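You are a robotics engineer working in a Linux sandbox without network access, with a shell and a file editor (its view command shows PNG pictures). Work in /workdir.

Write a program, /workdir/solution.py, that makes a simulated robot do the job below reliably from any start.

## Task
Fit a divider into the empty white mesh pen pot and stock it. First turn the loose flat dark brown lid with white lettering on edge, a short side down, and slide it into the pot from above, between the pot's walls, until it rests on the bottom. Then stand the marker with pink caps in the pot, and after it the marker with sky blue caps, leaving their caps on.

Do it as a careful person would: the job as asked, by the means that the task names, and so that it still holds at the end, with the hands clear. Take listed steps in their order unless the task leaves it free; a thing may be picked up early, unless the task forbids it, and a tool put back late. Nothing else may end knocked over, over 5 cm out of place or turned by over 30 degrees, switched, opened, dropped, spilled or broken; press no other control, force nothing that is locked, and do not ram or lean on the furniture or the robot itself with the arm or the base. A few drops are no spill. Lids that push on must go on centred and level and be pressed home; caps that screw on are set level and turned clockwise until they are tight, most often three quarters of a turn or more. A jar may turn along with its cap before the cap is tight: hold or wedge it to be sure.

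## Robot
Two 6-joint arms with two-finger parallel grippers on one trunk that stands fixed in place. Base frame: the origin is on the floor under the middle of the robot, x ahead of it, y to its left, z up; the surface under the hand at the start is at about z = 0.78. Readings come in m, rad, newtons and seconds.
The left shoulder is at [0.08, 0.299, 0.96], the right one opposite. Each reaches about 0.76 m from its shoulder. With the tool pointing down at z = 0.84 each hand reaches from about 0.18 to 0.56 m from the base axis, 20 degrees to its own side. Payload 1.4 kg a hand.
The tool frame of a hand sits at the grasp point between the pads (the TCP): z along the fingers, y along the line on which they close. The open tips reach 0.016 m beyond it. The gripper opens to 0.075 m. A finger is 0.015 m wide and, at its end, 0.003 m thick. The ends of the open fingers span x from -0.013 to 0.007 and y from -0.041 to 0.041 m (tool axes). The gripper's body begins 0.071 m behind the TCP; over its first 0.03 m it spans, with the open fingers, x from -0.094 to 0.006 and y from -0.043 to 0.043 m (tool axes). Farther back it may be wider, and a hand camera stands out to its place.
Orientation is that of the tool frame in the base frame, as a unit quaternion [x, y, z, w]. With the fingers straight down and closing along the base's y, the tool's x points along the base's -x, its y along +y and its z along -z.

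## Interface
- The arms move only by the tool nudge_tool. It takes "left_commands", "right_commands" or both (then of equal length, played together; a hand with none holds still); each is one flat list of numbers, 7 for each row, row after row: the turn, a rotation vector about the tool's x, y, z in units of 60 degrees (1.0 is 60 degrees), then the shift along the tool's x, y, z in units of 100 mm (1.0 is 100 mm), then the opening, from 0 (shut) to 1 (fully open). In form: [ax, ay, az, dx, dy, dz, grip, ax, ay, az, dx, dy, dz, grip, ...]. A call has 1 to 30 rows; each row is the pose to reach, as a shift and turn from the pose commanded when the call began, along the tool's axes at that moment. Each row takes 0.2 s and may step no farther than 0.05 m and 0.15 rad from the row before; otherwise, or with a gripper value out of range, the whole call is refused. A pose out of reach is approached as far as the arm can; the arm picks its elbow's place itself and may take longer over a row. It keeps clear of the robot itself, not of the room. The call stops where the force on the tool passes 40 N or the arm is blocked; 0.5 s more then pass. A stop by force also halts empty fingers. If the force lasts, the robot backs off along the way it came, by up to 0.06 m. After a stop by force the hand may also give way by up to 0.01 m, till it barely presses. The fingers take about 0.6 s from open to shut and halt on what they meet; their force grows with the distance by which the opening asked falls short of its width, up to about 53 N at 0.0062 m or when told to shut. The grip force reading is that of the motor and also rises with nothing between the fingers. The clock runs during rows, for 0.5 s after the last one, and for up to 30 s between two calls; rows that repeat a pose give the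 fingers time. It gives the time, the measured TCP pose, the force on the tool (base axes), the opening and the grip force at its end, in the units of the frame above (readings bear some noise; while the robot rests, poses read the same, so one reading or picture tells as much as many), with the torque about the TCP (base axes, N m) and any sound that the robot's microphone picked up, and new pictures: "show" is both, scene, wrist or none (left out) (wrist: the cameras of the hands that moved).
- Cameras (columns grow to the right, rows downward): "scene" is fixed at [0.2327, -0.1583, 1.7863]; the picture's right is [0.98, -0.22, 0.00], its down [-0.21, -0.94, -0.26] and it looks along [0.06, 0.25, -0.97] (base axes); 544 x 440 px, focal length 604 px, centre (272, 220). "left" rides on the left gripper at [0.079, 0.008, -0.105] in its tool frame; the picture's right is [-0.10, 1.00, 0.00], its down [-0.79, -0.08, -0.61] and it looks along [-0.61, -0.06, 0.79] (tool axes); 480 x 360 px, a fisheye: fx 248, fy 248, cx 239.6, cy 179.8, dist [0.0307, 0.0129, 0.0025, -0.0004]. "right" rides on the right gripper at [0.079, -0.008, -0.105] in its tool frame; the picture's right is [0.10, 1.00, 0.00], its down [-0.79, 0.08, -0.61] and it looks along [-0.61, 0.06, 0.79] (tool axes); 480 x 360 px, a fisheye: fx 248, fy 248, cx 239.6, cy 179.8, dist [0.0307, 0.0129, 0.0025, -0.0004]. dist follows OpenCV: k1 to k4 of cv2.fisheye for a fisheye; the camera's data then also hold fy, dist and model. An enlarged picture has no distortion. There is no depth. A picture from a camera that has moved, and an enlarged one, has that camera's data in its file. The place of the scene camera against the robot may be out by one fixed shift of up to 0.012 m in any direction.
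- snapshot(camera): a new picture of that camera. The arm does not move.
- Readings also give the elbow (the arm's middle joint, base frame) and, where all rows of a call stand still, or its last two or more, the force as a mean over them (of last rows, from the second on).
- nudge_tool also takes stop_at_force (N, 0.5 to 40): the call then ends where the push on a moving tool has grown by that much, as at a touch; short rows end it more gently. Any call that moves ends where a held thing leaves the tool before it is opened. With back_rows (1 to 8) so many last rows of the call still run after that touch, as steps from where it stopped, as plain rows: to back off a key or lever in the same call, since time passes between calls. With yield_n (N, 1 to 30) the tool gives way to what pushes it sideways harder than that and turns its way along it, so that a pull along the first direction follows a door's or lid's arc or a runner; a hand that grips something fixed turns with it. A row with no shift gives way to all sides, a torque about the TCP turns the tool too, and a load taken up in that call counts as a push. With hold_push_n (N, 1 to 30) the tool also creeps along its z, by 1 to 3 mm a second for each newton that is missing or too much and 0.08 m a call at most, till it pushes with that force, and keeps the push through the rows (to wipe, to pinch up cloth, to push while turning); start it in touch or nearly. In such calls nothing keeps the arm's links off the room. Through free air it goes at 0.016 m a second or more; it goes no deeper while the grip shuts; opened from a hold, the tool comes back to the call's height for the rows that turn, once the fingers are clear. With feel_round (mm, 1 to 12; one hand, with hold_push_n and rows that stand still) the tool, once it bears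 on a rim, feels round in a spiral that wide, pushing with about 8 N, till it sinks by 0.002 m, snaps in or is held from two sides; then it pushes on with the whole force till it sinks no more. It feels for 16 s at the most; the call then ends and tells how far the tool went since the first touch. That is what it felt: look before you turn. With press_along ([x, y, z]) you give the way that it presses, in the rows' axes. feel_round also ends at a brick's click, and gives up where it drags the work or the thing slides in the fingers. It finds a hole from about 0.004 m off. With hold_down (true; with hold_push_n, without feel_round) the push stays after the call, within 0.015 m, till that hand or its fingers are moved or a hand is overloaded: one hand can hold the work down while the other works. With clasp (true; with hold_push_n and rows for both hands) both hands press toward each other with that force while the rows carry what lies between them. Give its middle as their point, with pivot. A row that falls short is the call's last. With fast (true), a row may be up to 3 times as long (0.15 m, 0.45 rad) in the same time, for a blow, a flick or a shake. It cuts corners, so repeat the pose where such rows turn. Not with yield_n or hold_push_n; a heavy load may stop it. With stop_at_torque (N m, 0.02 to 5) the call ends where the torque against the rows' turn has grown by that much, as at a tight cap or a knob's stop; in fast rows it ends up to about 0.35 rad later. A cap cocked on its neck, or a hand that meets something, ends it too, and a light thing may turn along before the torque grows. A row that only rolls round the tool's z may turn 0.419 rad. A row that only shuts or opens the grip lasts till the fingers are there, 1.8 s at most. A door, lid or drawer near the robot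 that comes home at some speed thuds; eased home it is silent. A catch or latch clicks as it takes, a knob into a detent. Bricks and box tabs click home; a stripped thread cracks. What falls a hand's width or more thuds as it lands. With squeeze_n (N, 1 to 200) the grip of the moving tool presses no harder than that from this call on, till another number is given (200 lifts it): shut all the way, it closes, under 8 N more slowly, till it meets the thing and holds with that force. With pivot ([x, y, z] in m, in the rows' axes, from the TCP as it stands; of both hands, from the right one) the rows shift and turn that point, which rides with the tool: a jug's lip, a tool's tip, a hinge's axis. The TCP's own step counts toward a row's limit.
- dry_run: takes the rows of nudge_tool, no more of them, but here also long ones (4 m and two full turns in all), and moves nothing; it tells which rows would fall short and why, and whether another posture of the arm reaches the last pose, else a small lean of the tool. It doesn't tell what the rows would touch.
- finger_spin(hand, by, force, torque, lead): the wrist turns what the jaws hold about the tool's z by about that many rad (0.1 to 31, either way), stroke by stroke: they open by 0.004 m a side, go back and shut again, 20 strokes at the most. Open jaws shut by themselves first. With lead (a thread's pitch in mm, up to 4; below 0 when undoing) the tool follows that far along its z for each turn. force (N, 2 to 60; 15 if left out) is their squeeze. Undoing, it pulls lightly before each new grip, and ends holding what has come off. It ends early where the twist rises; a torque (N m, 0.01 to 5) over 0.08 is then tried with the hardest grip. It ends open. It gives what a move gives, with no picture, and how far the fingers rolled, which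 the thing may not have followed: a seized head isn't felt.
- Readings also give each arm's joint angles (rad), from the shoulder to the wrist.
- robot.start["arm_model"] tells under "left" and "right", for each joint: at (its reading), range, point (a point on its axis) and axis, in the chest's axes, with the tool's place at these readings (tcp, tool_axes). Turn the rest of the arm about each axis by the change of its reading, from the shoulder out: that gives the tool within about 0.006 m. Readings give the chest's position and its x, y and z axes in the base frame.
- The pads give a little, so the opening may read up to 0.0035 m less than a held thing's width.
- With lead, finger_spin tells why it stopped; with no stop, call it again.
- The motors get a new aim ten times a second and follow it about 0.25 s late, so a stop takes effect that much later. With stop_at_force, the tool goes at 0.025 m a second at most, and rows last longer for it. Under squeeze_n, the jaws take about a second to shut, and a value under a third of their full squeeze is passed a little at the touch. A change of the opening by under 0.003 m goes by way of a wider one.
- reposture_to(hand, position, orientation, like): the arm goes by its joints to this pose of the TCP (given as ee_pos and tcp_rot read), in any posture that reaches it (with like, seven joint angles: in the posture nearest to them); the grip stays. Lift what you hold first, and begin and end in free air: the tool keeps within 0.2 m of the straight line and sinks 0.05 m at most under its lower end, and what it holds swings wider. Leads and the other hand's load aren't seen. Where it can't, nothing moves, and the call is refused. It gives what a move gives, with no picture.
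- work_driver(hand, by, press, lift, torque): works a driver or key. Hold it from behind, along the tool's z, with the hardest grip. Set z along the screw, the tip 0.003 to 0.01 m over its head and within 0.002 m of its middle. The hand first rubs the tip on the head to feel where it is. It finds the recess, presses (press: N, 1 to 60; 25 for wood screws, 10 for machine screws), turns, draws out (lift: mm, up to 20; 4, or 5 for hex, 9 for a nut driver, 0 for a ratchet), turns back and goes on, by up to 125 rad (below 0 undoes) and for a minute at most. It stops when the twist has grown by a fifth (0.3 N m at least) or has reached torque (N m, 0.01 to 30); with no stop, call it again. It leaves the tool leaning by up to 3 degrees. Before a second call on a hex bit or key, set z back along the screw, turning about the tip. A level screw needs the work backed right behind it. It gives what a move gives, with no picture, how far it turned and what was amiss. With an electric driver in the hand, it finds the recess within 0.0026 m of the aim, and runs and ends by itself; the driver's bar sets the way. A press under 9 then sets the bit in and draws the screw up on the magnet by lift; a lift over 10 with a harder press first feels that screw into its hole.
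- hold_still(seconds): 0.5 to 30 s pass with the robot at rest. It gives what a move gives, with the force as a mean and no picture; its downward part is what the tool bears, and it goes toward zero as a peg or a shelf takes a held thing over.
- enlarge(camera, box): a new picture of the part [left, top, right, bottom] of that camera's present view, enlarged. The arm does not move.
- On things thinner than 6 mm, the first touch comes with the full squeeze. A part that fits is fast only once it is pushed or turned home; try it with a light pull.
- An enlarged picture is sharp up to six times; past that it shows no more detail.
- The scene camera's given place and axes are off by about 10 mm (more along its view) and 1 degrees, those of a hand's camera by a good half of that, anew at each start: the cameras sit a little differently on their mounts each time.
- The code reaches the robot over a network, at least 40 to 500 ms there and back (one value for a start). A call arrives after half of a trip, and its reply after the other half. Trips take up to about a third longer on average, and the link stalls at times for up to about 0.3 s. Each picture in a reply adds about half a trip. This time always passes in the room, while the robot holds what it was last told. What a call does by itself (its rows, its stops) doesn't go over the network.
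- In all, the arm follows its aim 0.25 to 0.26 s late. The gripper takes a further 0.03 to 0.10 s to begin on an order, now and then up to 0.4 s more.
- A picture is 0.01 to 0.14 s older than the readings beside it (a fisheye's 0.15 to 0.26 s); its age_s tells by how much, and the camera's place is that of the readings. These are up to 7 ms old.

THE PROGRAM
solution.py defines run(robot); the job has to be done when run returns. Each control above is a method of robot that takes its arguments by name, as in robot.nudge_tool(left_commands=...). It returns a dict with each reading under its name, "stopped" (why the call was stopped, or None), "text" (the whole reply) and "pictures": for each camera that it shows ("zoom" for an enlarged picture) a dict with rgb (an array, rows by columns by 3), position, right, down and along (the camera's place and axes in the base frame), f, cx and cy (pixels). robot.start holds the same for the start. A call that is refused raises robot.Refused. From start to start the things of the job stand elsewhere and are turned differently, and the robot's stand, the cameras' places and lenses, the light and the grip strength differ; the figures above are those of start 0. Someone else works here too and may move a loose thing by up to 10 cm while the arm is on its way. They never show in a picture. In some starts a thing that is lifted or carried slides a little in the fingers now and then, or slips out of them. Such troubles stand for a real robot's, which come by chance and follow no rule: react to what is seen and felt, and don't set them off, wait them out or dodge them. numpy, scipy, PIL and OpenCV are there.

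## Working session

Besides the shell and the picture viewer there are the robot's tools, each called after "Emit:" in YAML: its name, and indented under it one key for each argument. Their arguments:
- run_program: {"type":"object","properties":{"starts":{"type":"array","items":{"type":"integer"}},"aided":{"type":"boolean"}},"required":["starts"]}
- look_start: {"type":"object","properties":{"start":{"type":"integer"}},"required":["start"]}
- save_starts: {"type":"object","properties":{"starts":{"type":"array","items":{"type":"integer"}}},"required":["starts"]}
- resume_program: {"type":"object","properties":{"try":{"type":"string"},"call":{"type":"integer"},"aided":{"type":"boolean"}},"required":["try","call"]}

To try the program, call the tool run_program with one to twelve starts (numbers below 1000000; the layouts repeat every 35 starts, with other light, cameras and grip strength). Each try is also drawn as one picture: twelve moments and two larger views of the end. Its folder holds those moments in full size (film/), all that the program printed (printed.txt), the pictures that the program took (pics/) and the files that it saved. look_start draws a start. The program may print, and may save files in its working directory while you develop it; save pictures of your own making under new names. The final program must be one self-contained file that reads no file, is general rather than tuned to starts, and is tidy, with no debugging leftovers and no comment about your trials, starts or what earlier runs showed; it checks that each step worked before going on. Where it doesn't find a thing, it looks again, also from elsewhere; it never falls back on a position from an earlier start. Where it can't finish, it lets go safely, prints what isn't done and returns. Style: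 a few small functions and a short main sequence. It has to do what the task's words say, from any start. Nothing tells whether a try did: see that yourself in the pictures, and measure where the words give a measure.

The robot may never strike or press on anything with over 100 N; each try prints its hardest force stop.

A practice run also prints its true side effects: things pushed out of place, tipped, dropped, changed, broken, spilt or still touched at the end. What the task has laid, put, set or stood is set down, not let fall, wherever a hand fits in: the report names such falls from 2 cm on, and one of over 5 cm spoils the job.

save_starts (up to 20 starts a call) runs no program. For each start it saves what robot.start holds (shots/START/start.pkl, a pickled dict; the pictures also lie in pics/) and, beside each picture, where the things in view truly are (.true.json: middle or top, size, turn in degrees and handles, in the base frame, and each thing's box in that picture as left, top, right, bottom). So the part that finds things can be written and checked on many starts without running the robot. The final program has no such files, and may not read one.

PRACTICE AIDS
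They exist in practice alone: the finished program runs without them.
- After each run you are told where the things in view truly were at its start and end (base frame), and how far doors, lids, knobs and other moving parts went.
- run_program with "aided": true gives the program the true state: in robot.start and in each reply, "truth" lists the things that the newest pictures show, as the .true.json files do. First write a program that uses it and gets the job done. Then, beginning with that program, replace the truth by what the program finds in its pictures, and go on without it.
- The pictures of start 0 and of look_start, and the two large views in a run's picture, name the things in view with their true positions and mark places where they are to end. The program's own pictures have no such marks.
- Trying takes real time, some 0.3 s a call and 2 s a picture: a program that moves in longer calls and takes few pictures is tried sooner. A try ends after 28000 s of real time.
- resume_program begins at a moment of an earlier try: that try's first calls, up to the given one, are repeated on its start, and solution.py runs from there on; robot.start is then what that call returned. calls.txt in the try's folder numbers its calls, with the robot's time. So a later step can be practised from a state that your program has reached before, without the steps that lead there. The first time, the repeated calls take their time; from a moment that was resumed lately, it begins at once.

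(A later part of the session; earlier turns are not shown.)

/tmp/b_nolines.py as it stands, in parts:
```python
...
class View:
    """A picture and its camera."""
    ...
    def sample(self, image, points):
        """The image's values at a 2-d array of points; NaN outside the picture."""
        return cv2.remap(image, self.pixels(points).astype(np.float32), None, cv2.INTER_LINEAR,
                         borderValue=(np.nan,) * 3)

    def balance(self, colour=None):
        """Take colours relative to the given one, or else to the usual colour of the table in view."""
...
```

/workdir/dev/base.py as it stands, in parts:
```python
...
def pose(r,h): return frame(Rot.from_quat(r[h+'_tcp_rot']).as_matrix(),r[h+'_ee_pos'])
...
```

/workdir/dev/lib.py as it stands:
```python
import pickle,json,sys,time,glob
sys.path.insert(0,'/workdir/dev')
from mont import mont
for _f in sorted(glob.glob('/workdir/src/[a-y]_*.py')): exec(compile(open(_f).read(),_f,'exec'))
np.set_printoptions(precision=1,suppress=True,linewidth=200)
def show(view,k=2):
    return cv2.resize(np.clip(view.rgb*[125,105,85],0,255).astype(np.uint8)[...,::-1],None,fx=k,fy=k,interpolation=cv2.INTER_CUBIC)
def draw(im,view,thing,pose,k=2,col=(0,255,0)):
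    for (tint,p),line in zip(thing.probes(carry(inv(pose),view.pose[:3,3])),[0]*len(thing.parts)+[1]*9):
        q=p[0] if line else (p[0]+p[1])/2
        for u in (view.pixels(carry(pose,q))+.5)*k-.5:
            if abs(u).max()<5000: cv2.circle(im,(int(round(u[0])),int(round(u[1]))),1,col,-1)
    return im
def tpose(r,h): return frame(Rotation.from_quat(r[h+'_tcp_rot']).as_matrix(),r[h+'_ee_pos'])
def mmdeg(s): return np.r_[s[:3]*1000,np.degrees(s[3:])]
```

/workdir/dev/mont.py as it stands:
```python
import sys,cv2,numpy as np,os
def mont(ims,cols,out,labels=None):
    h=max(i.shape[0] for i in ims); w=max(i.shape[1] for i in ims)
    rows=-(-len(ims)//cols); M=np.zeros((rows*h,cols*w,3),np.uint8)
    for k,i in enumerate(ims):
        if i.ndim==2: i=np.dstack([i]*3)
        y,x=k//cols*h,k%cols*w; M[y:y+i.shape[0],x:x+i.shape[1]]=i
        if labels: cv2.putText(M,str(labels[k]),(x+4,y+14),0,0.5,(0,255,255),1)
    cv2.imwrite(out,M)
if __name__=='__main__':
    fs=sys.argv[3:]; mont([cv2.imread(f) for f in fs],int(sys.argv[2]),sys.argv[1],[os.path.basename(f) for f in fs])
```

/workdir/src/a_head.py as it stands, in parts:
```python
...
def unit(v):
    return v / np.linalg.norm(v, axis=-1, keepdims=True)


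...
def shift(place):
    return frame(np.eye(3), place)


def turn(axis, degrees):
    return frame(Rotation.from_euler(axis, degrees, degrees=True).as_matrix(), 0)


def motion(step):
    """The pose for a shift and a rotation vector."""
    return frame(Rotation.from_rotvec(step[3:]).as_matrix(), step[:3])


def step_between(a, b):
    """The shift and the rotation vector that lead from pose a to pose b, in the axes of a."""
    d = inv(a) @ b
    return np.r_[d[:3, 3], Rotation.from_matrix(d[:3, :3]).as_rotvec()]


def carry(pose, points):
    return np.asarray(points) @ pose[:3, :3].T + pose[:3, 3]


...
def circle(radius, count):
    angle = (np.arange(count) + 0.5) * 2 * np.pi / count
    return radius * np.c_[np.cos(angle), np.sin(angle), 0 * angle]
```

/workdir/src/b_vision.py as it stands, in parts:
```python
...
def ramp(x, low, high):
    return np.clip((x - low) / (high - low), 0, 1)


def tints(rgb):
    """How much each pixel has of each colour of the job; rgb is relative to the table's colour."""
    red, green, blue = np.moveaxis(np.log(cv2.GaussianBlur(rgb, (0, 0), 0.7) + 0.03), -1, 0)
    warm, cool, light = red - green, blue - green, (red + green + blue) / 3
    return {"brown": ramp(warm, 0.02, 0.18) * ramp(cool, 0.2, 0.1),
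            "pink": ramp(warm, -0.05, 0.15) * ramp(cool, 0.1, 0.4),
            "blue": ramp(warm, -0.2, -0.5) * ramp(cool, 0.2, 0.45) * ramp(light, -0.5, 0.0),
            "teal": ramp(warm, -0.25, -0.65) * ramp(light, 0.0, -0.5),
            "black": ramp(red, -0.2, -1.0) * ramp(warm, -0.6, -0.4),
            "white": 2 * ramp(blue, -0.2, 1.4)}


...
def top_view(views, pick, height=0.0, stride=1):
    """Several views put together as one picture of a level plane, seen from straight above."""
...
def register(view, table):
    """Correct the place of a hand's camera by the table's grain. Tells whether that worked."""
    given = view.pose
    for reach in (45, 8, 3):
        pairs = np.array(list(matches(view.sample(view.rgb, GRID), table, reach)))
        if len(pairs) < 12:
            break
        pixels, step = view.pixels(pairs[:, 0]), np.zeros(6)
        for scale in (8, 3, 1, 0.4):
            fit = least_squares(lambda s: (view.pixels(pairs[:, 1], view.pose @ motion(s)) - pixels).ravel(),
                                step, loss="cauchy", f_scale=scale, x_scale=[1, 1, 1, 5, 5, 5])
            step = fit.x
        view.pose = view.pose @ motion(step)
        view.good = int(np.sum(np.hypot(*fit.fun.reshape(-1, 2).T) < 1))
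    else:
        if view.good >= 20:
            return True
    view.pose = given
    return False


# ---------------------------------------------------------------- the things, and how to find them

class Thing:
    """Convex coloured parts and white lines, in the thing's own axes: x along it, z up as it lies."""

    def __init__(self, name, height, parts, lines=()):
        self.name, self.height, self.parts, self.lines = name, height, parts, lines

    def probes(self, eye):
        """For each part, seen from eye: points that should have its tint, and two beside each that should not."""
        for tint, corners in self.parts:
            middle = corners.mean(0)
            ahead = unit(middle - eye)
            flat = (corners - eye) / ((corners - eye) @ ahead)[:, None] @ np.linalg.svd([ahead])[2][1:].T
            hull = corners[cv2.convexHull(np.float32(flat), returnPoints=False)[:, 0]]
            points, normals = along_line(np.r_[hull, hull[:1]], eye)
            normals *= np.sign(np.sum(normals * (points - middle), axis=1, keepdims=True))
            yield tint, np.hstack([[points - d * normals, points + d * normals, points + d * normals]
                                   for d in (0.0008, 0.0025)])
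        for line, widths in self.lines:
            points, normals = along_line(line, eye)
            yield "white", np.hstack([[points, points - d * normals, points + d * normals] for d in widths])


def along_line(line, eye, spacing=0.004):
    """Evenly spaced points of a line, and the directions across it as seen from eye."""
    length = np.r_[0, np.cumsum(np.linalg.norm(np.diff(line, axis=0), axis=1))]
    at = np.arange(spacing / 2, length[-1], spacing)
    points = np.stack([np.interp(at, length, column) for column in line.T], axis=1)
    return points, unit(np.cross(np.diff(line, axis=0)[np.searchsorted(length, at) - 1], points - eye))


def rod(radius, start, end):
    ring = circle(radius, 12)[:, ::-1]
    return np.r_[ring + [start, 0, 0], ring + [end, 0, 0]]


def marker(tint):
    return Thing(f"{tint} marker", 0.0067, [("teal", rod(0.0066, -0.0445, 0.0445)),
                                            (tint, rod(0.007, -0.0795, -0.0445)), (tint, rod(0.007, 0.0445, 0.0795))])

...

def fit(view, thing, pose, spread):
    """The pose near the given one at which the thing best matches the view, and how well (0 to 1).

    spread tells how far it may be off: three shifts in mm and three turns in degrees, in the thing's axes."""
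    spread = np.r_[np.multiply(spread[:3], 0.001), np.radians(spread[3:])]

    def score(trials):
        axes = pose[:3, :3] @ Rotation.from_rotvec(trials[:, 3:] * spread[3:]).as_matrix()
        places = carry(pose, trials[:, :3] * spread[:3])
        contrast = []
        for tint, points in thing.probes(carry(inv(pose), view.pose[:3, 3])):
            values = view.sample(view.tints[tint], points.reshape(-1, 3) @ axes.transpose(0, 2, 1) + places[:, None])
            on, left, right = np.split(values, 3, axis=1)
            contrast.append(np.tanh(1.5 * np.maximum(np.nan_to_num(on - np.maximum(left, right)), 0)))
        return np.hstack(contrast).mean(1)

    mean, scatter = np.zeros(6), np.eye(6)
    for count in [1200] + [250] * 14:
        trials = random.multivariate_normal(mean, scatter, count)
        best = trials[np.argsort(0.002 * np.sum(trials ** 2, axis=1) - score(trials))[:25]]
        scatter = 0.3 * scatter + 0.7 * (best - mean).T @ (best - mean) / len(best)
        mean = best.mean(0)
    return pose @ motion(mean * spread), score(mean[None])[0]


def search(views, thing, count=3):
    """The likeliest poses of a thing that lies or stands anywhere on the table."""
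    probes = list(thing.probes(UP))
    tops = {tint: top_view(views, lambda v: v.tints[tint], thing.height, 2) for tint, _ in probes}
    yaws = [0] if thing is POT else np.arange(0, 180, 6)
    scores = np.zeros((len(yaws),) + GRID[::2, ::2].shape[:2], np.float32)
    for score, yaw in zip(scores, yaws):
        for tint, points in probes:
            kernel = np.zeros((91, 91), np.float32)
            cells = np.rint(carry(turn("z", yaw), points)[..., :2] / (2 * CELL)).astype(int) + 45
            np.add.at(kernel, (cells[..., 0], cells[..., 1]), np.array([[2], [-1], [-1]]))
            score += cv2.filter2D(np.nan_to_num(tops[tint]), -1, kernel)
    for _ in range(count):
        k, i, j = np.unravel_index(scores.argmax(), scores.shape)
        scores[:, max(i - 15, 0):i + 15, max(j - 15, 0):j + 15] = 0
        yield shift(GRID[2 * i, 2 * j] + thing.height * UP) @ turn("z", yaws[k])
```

View /tmp/m.png

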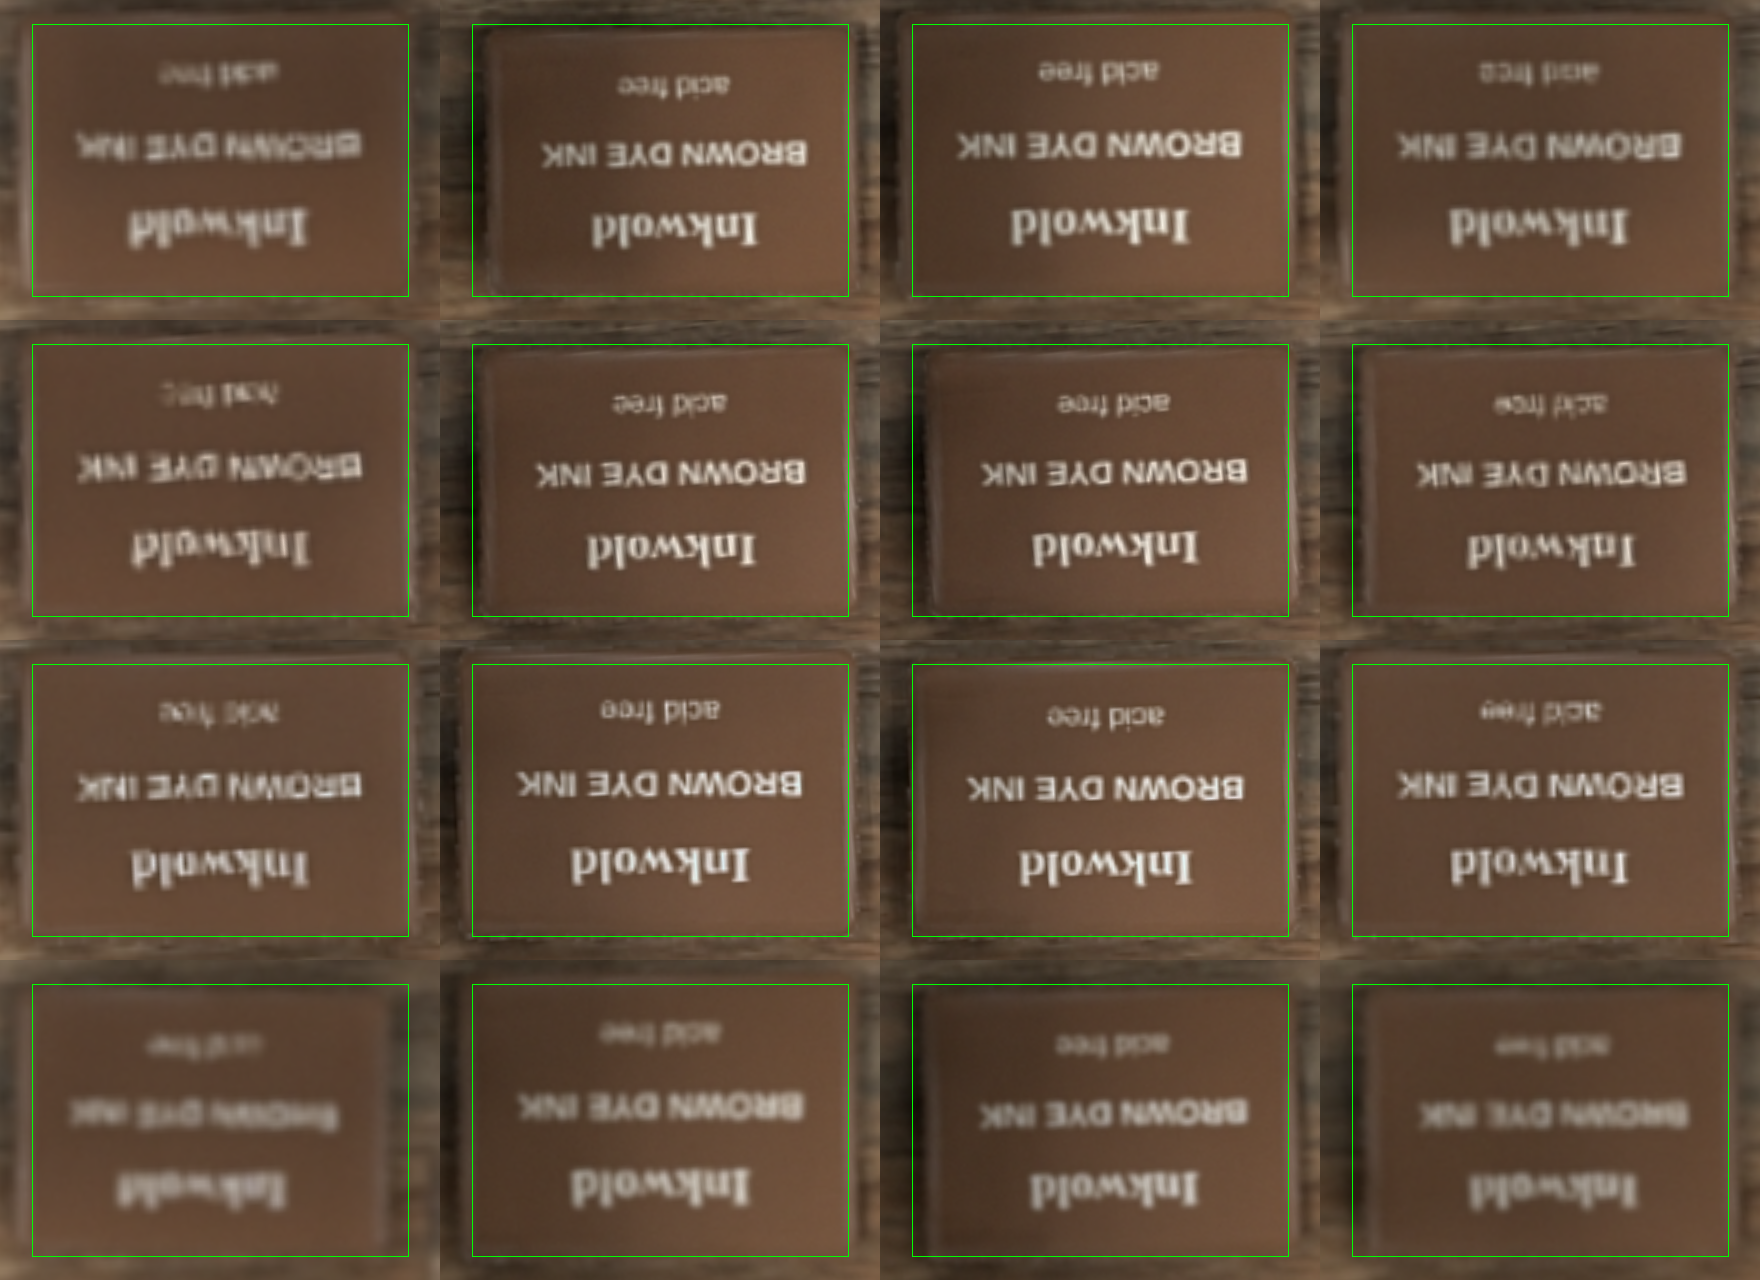

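```bash
cd /workdir && cat > /tmp/a.py <<'E'
exec(open('dev/lib.py').read())
L=pickle.load(open('runs/003_start0/log.pkl','rb'))
z=[View(r['pictures']['zoom']).balance() for t,r in L[:4] if 'zoom' in r['pictures']][1]
p=shift([.4152,-.0969,.7857])@turn('z',-90)
def rect(p,k=1.024):
    g=np.moveaxis(np.mgrid[-.03:.03:.0001,-.045:.045:.0001,:1],0,-1)[:,:,0][...,[1,0,2]]+[.00005,.00005,0]
    return z.sample(z.rgb[...,2],carry(p,g*[k,-k,1]+[0,0,.0057]))
def sharp(a): 
    im=rect(p@turn('z',a)); return (im>1.7)[:,100:800].mean(1).var()
a=max(np.arange(-1,1,.05),key=sharp); p=p@turn('z',a); im=rect(p); m=im[60:540,70:830]>1.8
ys,xs=np.nonzero(m); print(a,xs.min()+70,xs.max()+70,ys.min()+60,ys.max()+60)
p=p@shift([((xs.min()+xs.max())/2+70.5-450)*1.024e-4,-((ys.min()+ys.max())/2+60.5-300-3.5)*1.024e-4,0]); im=rect(p)
print(p[:3,3]*1000)
c=cv2.resize(np.float32(im>1.8),(90,60),interpolation=cv2.INTER_AREA)
for i,row in enumerate(c[8:53,12:78]): print('%5.1f'%(30-8-i-.5),''.join('#' if x>.5 else ' ' for x in row))
E
python /tmp/a.py
```

```text
0.20000000000000107 124 781 88 513
[415.5 -97.2 785.7]
 21.5                                                                   
 20.5                         #                   ##     ##             
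 19.5              ##         ##                   #     ##             
 18.5              ##         ##                   #     ##             
 17.5              ##  #####  ## ## ##     # ####  #  ## ##             
 16.5              ##  ##  #  ####  ##  #    #  #  #  #  ##             
 15.5              ##  ##  #  ####   ###### ##  #  #  #  ##             
 14.5              ##  ##  #  ## #   ## ##   #  #  #  #  ##             
 13.5              ### ## ### ## ##   #  #   #### ### #####             
 12.5                                                                   
 11.5                                                                   
 10.5                                                                   
  9.5                                                                   
  8.5                                                                   
  7.5                                                                   
  6.5                                                                   
  5.5                                                                   
  4.5                                                                   
  3.5                                                                   
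  2.5                                                                   
  1.5                                                                   
  0.5                                                                   
 -0.5 ##### ##### ##### #  #  # ## ##   ####  #  # ####    # ##  # #  # 
 -1.5 #  ## #  ## #   # # ### # ## ##   #  ## ###  #       # ##  # ###  
 -2.5 ##### ####  #   # ### ### # ###   #   #  ##  ####    # # ### ###  
 -3.5 #   # #  #  #   #  ## ##  # ###   #  ##  #   #       # # ### # ## 
 -4.5 ##### #  ## #####  ## ##  #  ##   ####   #   #####   # #  ## #  ##
 -5.5                                                                   
 -6.5                                                                   
 -7.5                                                                   
 -8.5                                                                   
 -9.5                                                                   
-10.5                                                                   
-11.5                                                                   
-12.5                                                                   
-13.5                                                                   
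-14.5                                                                   
-15.5                                                                   
-16.5                                    #                              
-17.5                                #   #                              
-18.5                      #   # # # #   # # #   # #                    
-19.5                     ## #   ##  #   # # ### ###                    
-20.5                    # # #   #   #   # # #   #                      
-21.5                         #    #              #                     
-22.5                                                                   
```

```bash
cd /workdir && cat > /tmp/a.py <<'E'
exec(open('dev/lib.py').read())
L=pickle.load(open('runs/003_start0/log.pkl','rb'))
z=[View(r['pictures']['zoom']).balance() for t,r in L[:4] if 'zoom' in r['pictures']][1]
p=shift([.4155,-.0972,.7857])@turn('z',-89.8)
for y0,n in ((20.4,8),(-0.2,5)):
    g=np.moveaxis(np.mgrid[:n*10,:660,:1],0,-1)[:,:,0][...,[1,0,2]]*[1e-4,-1e-4,0]+[-.033+.00005,(y0+.45)/1000,0]
    im=z.sample(z.rgb[...,2],carry(p,g*[1.024,1.024,1]+[0,0,.0057]))
    c=cv2.resize(np.float32(im>1.8),(66,n),interpolation=cv2.INTER_AREA)
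    for row in c: print(''.join('#' if x>.55 else '.' for x in row))
E
python /tmp/a.py
```

```text
........................#....................#.....##.............
.............##.........##...................#.....##.............
.............##.........##...................#.....##.............
.............##..#####..##.#..##.....#.####..#..##.##.............
.............##..##..#..####...#..#....#..#..#..#..##.............
.............##..##..#..####...######.##..#..#..#..##.............
.............##..##..#..##.#...##.##...#..#..#..#..##.............
.............###.##.###.##.##...#..#...####..##.#####.............
####..####...###..#..#..#.#.......####..#..#.####....#.##..#.#..#.
#..##.#..##.#...#.#.##..#.##..#...#..##.#.#..#.......#.##..#.#.#..
####..####..#...#.#.#.###.#####...#...#..##..####....#.#.#.#.###..
#...#.#.##..#...#..##.##..#.###...#..##..#...#.......#.#.###.#.##.
##.##.#..##.##.##..##.##..#..##...####...#...####....#.#..##.#..#.
```

```bash
cd /workdir && python - <<'E'
s=open('src/b_vision.py').read()
i=s.index('# ---------------------------------------------------------------- the things')
j=s.index('def fit(view')
new='''# ---------------------------------------------------------------- the things, and how to find them

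LETTERING = """
........................#....................#.....##.............
.............##.........##...................#.....##.............
.............##.........##...................#.....##.............
.............##..#####..##.#..##.....#.####..#..##.##.............
.............##..##..#..####...#..#....#..#..#..#..##.............
.............##..##..#..####...######.##..#..#..#..##.............
.............##..##..#..##.#...##.##...#..#..#..#..##.............
.............###.##.###.##.##...#..#...####..##.#####.............
####..####...###..#..#..#.#.......####..#..#.####....#.##..#.#..#.
#..##.#..##.#...#.#.##..#.##..#...#..##.#.#..#.......#.##..#.#.#..
####..####..#...#.#.#.###.#####...#...#..##..####....#.#.#.#.###..
#...#.#.##..#...#..##.##..#.###...#..##..#...#.......#.#.###.#.##.
##.##.#..##.##.##..##.##..#..##...####...#...####....#.#..##.#..#."""


class Thing:
    """Convex coloured parts and thin white marks, in the thing's own axes: x along it, z up as it lies.

    marks are points, the way in which the mark runs at each, and how far beside it the white has ended."""

    def __init__(self, name, height, parts=(), marks=None):
        self.name, self.height, self.parts, self.marks = name, height, parts, marks

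    def probes(self, eye):
        """Seen from eye: points that should have a tint, and for each two points beside it that should not."""
        for tint, corners in self.parts:
            points, out = outline(corners, eye)
            yield tint, np.hstack([[points - d * out, points + d * out, points + d * out] for d in (0.0008, 0.0025)])
        if self.marks:
            points, ways, widths = self.marks
            across = unit(np.cross(ways, points - eye))
            yield "white", np.hstack([[points, points - d * across, points + d * across] for d in widths])


def outline(corners, eye, spacing=0.004):
    """Points along the outline of a convex body seen from eye, and the way out at each."""
    middle = corners.mean(0)
    axes = np.linalg.svd([middle - eye])[2]
    local = (corners - eye) @ axes.T
    hull = corners[cv2.convexHull(np.float32(local[:, 1:] / local[:, :1]), returnPoints=False)[:, 0]]
    edges = np.roll(hull, -1, axis=0) - hull
    ends = np.cumsum(np.linalg.norm(edges, axis=1))
    at = np.arange(spacing / 2, ends[-1], spacing)
    k = np.searchsorted(ends, at)
    points = hull[k] + edges[k] - unit(edges[k]) * (ends[k] - at)[:, None]
    out = unit(np.cross(edges[k], points - eye))
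    return points, out * np.sign(np.sum(out * (points - middle), axis=1, keepdims=True))


def rod(radius, start, end):
    ring = circle(radius, 12)[:, ::-1]
    return np.r_[ring + [start, 0, 0], ring + [end, 0, 0]]


def marker(tint):
    return Thing(f"{tint} marker", 0.0067, [("teal", rod(0.0066, -0.0445, 0.0445)),
                                            (tint, rod(0.007, -0.0795, -0.0445)), (tint, rod(0.007, 0.0445, 0.0795))])


def lid():
    rim = circle(0.004, 16)
    rim += np.sign(rim) * [0.043, 0.03, 0]
    rows, columns = np.nonzero([[c == "#" for c in row] for row in LETTERING.split()])
    ink = 0.001 * np.c_[columns - 32.5, np.where(rows < 8, 20.4, 7.8) - rows, 0 * rows + 5.7]
    return Thing("lid", 0.0057, [("brown", np.r_[rim - 0.0055 * UP, rim + 0.004 * UP])], (ink, [1, 0, 0], [0.008]))


def pot():
    rim = circle(0.0394, 72) - 0.0005 * UP
    return Thing("pot", RIM - TABLE, marks=(rim, np.cross(UP, rim), [0.0022, 0.004]))


def fingers():
    finger = np.array([[x, y, z] for z, xs, ys in ((0.016, (0.002, 0.007), (0.0375, 0.04)),
                                                   (-0.02, (-0.02, 0.007), (0.0375, 0.052))) for x in xs for y in ys])
    return Thing("fingers", 0, [("black", finger), ("black", finger * [1, -1, 1])])


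LID, PINK, BLUE, POT, FINGERS = lid(), marker("pink"), marker("blue"), pot(), fingers()


'''
s=s[:i]+new+s[j:]
s=s.replace('"white": 2 * ramp(blue, -0.2, 1.4)}','"white": np.maximum(blue, -1.0)}')
i=s.index('def fit(view'); j=s.index('def search(')
s=s[:i]+'''def fit(view, thing, pose, spread):
    """The pose near the given one at which the thing best matches the view, and how well its worst tint does.

    spread tells how far it may be off: three shifts in mm and three turns in degrees, in the thing's axes."""
    spread = np.r_[np.multiply(spread[:3], 0.001), np.radians(spread[3:])]
    probes = list(thing.probes(carry(inv(pose), view.pose[:3, 3])))

    def contrasts(steps):
        axes = pose[:3, :3] @ Rotation.from_rotvec(steps[:, 3:]).as_matrix()
        for tint, points in probes:
            points = points.reshape(-1, 3) @ axes.transpose(0, 2, 1) + carry(pose, steps[:, None, :3])
            on, left, right = np.split(view.sample(view.tints[tint], points), 3, axis=1)
            yield np.tanh(1.5 * np.maximum(np.nan_to_num(on - np.maximum(left, right)), 0))

    mean, scatter = np.zeros(6), np.eye(6)
    for count in [1200] + [250] * 14:
        trials = random.multivariate_normal(mean, scatter, count)
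        cost = 0.002 * np.sum(trials ** 2, axis=1) - np.hstack(list(contrasts(trials * spread))).mean(1)
        best = trials[np.argsort(cost)[:25]]
        scatter = 0.3 * scatter + 0.7 * (best - mean).T @ (best - mean) / len(best)
        mean = best.mean(0)
    found = list(zip(probes, contrasts(mean[None] * spread)))
    return pose @ motion(mean * spread), min(np.hstack([c for (t, _), c in found if t == tint]).mean()
                                             for tint, _ in probes)


'''+s[j:]
s=s.replace("yaws = [0] if thing is POT else np.arange(0, 180, 6)","yaws = [0] if thing is POT else np.arange(0, 360 if thing is LID else 180, 6)")
open('src/b_vision.py','w').write(s)
s=open('dev/lib.py').read()
open('dev/lib.py','w').write(s)
E
cat > /tmp/a.py <<'E'
exec(open('dev/lib.py').read())
from scipy.optimize import minimize
D=[]
for s in range(40):
    st=pickle.load(open(f'shots/{s}/start.pkl','rb'))
    for h in ('right','left'):
        v=View(st['pictures'][h]).balance(); v.tints={'black':v.tints['black']}; T=tpose(st,h); D.append([v,T,T])
def mk(x):
    f=np.array([[x[0],.0375,.016],[.007,.0375,.016],[.007,x[1],.016],[x[2],.0375,-.02],[.007,.0375,-.02],[.007,x[3],-.02]])
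    return Thing('f',0,[('black',f),('black',f*[1,-1,1])])
def sc(th,v,p):
    c=[]
    for t,P in th.probes(carry(inv(p),v.pose[:3,3])):
        on,l,r=v.sample(v.tints[t],carry(p,P)); c.append(np.tanh(1.5*np.maximum(on-l,0)))
    return np.hstack(c).sum()
x=np.array([.002,.04,-.02,.052])
for it in range(3):
    th=mk(x); S=[]
    for d in D: d[2],q=fit(d[0],th,d[1],(6,4,7,.5,.5,.5)); S.append(np.r_[mmdeg(step_between(d[1],d[2])),q*100])
    S=np.array(S); print(x*1000,'R',S[::2].mean(0),'L',S[1::2].mean(0),S.std(0),S[:,6].min())
    if it==2: break
    x=minimize(lambda y:-np.mean([sc(mk(y/1000),d[0],d[2]) for d in D[:30]]),x*1000,method='Nelder-Mead',options=dict(maxfev=150,initial_simplex=x*1000+np.r_[np.zeros((1,4)),np.eye(4)*2])).x/1000
mont([draw(show(d[0],3),d[0],th,d[2],3)[390:690,420:1050] for d in D[:18]],3,'/tmp/m.png')
E
time python /tmp/a.py
```

```text
[  2.  40. -20.  52.] R [-5.2 -0.6  2.2  0.4  0.7 -0.4 56.3] L [-4.6  0.2  3.6 -0.   0.7 -0.  54.7] [5.6 3.5 5.7 0.3 0.1 0.3 1.4] 51.98405838012695
[  3.8  42.  -23.7  50.7] R [-5.2 -0.4  1.9  0.2  0.1 -0.2 60.3] L [-4.5  0.3  3.  -0.2  0.2  0.1 59.8] [5.6 3.5 5.8 0.3 0.1 0.3 1. ] 57.655364990234375
[  4.1  42.  -23.9  50.7] R [-5.1 -0.4  1.9  0.2  0.1 -0.2 60.3] L [-4.4  0.3  3.  -0.1  0.2  0.1 59.9] [5.6 3.5 5.8 0.3 0.1 0.3 1.1] 57.73655319213867
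real	1m35.005s
user	1m33.457s
sys	0m1.131s
```

View /tmp/m.png

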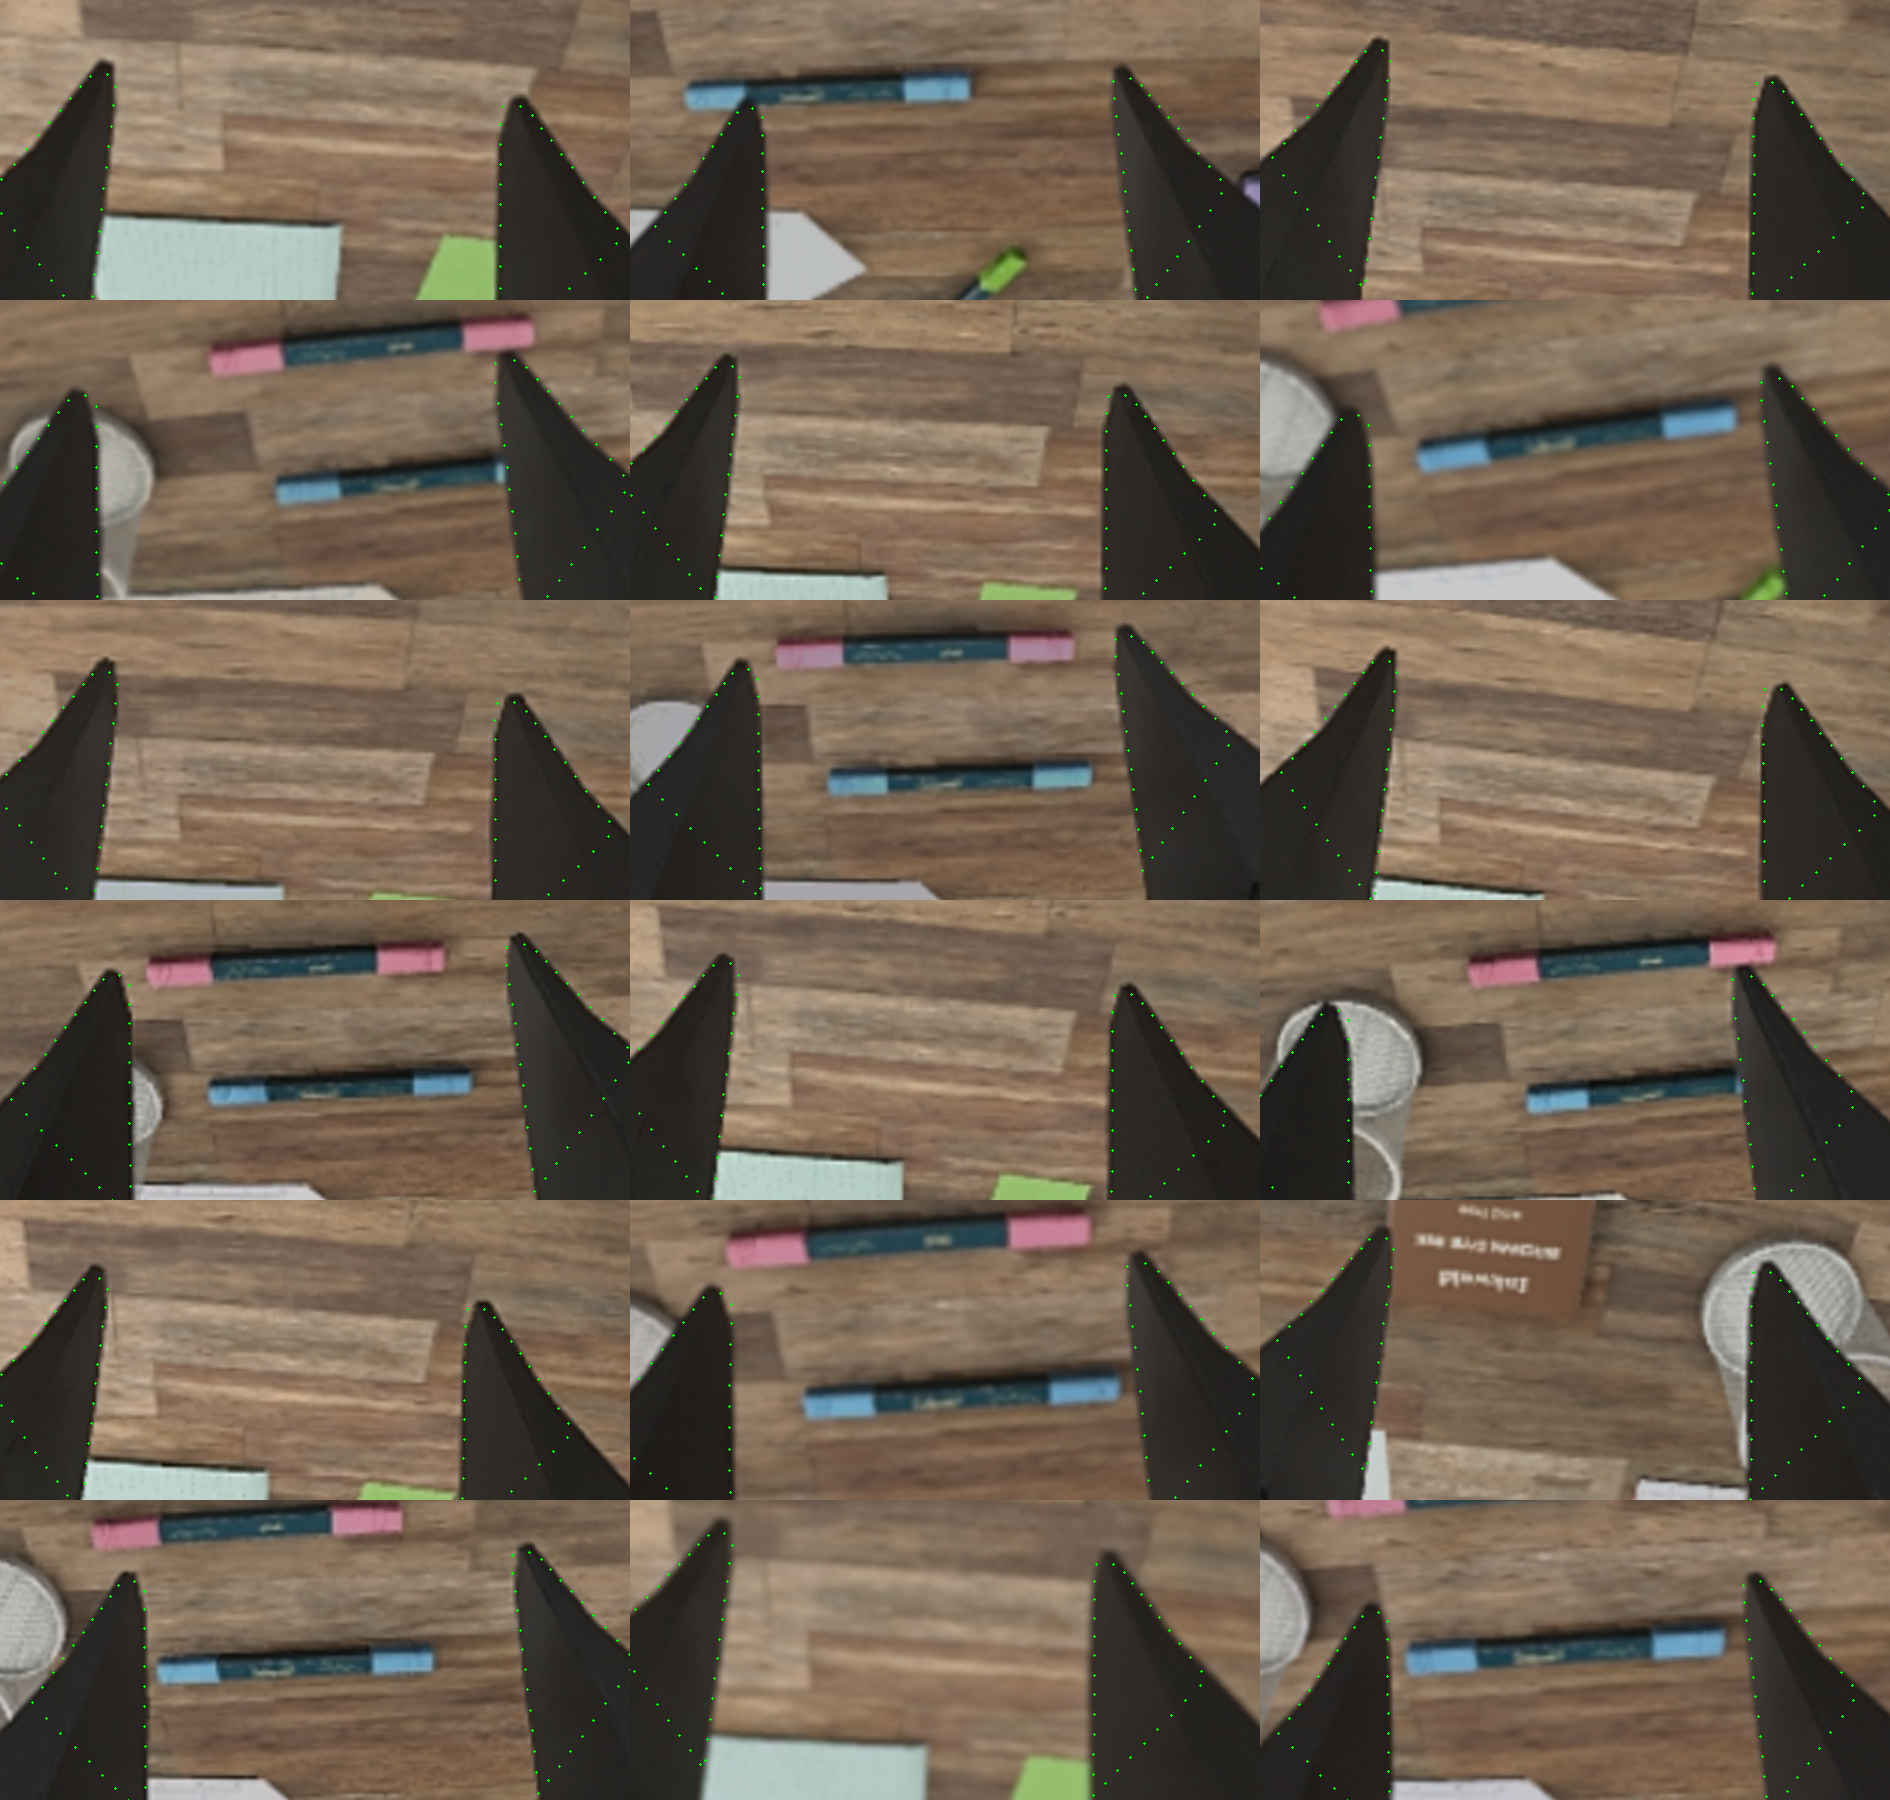

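```bash
cd /workdir && python - <<'E'
s=open('src/b_vision.py').read()
i=s.index('def fingers():'); j=s.index('LID, PINK, BLUE, POT')
s=s[:i]+'''def fingers():
    finger = 0.001 * np.array([[1, 36.7, 16], [3.7, 36.7, 16], [3.7, 41.2, 16], [-26.5, 36.7, -19], [3.7, 49.7, -19]])
    return Thing("fingers", 0, [("black", finger), ("black", finger * [1, -1, 1])])


'''+s[j:]
s=s.replace("for reach in (45, 8, 3):","for reach in (70, 10, 3):")
open('src/b_vision.py','w').write(s)
E
cat > /tmp/a.py <<'E'
exec(open('dev/lib.py').read())
ims=[]
for s in (0,1,3,8):
    L=pickle.load(open(f'runs/007_start{s}/log.pkl','rb'))
    v=View(L[3][1]['pictures']['scene']).balance()
    zs=[View(r['pictures']['zoom']).balance() for t,r in L if t=='quad']
    tr={t['name']:t for t in L[0][1]['truth'] if 'centre' in t}
    P={}
    for th in (LID,PINK,BLUE,POT):
        p=next(search([v]+zs,th)); P[th]=max((fit(z,th,p,(3,3,0,0,0,3)) for z in zs),key=lambda x:x[1])[0]
    k=np.linalg.norm(P[BLUE][:2,3]-P[LID][:2,3])/np.hypot(.06,.32); c=P[POT][:3,3]*[1,1,0]+TABLE*UP
    print('start',s,'scale',round(k,4),round(np.linalg.norm(P[PINK][:2,3]-P[LID][:2,3])/np.hypot(.03,.30),4))
    for z in [v]+zs: z.pose[:3,3]=c+(z.pose[:3,3]-c)/k
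    for th in P: P[th]=max((fit(z,th,P[th],(4,4,0,0,0,2)) for z in zs),key=lambda x:x[1])[0]
    table=top_view([v]+zs,lambda v:v.rgb)
    for i,(t,r) in enumerate(L):
        if t not in('pick','turn','ins') or t=='pick' and i%3: continue
        w=View(r['pictures']['right']).balance(); ok=register(w,table); th=LID if t=='pick' else POT
        p,sc=fit(w,th,P[th],(4,4,4,0,0,2*(th is LID)))
        print(t,ok,w.good,(p[:3,3]-P[th][:3,3])*1000,round(sc,2))
        if th is POT and s in (0,8): ims.append(draw(show(w,2),w,th,p,2)[:300,200:800])
mont(ims,3,'/tmp/m.png')
E
time python /tmp/a.py
```

```text
start 0 scale 1.0319 1.0254
pick True 134 [ 0.6  0.5 -3.7] 0.32
pick True 96 [ 0.3  0.4 -1.9] 0.36
pick True 104 [ 0.3  0.1 -2. ] 0.34
turn True 328 [ 3.3  3.3 -4.5] 0.3
turn True 201 [ 3.4  2.6 -2.9] 0.21
ins False 1 [2.7 2.6 5.5] 0.06
ins False 7 [0.1 5.9 2.5] 0.02
ins False 8 [0.9 2.9 0.4] 0.03
ins False 5 [-4.   4.1  5.6] 0.03
ins False 10 [-2.7 -1.2 -4.8] 0.01
ins False 10 [-3.9  0.1 -0.2] 0.02
ins False 6 [0.2 3.  2.4] 0.01
ins False 6 [-3.5  2.6  7. ] 0.03
ins False 1 [4.7 3.2 4.4] 0.11
ins False 7 [-5.2  3.6  1.5] 0.04
start 1 scale 0.9895 0.9876
pick True 142 [ 0.2  0.2 -2.6] 0.32
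pick True 87 [ 0.2  0.2 -2.1] 0.36
pick True 88 [ 0.2 -0.  -2.6] 0.35
turn True 374 [ 3.   2.2 -4.6] 0.26
turn True 343 [ 1.8  0.9 -2.2] 0.24
ins True 252 [ 2.2  1.7 -2.2] 0.23
ins True 199 [-0.7 -3.1  1.6] 0.04
ins True 183 [ 0.7  0.7 -3.5] 0.23
ins True 214 [-0.5 -1.  -0.4] 0.06
ins True 218 [ 1.2  2.  -1.4] 0.08
ins True 212 [ 0.8 -0.3 -0.8] 0.06
ins True 202 [-0. -0. -0.] 0.0
ins True 213 [ 0.9  0.4 -1.6] 0.06
ins True 192 [ 1.1  1.  -1.3] 0.32
ins True 213 [ 0.9  0.4 -1.4] 0.08
start 3 scale 1.0072 1.0035
pick True 212 [ 0.4  0.1 -4. ] 0.29
pick True 123 [ 0.1 -0.1 -0.8] 0.35
pick True 138 [-0.  -0.3 -1.1] 0.31
turn True 486 [ 2.6 -0.3 -2.6] 0.27
turn True 416 [ 3.  -0.1 -2.6] 0.25
ins True 325 [ 2.9 -0.2 -1.9] 0.25
ins True 245 [ 2.2 -2.8  0. ] 0.03
ins True 177 [ 1.2 -1.  -0.5] 0.23
ins True 257 [ 2.  -1.1 -1.3] 0.06
ins True 271 [ 2.5 -1.5 -1.3] 0.14
ins True 245 [ 2.4 -1.6 -0.8] 0.05
ins True 207 [0. 0. 0.] 0.0
ins True 256 [ 1.4 -2.2 -0.5] 0.07
ins True 213 [ 1.6 -1.7 -0.4] 0.32
ins True 253 [ 1.7 -1.8 -0.7] 0.09
start 8 scale 0.9671 0.9833
pick True 270 [ 0.3  1.  -8.6] 0.38
pick True 156 [-0.4 -0.2  0.2] 0.35
pick True 160 [ 0.3  0.5 -7.6] 0.42
turn True 356 [-1.2 -1.4  0. ] 0.27
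turn True 275 [-0.2 -1.2 -0.8] 0.18
ins True 193 [-1.6 -2.7  1. ] 0.18
ins True 191 [-1.2 -1.5 -1.8] 0.03
ins True 147 [-2.4 -3.4 -1.4] 0.21
ins True 201 [-3.  -2.  -1.6] 0.07
ins True 181 [1.8 1.  2.2] 0.02
ins True 201 [-4.5  0.3 -6.6] 0.07
ins True 168 [-0.  0. -0.] 0.0
ins True 198 [-2.6 -1.6 -0.6] 0.07
ins True 160 [-1.7 -1.7  1. ] 0.24
ins True 194 [-1.2  0.7 -1.4] 0.09
real	3m40.778s
user	3m34.985s
sys	0m8.952s
```

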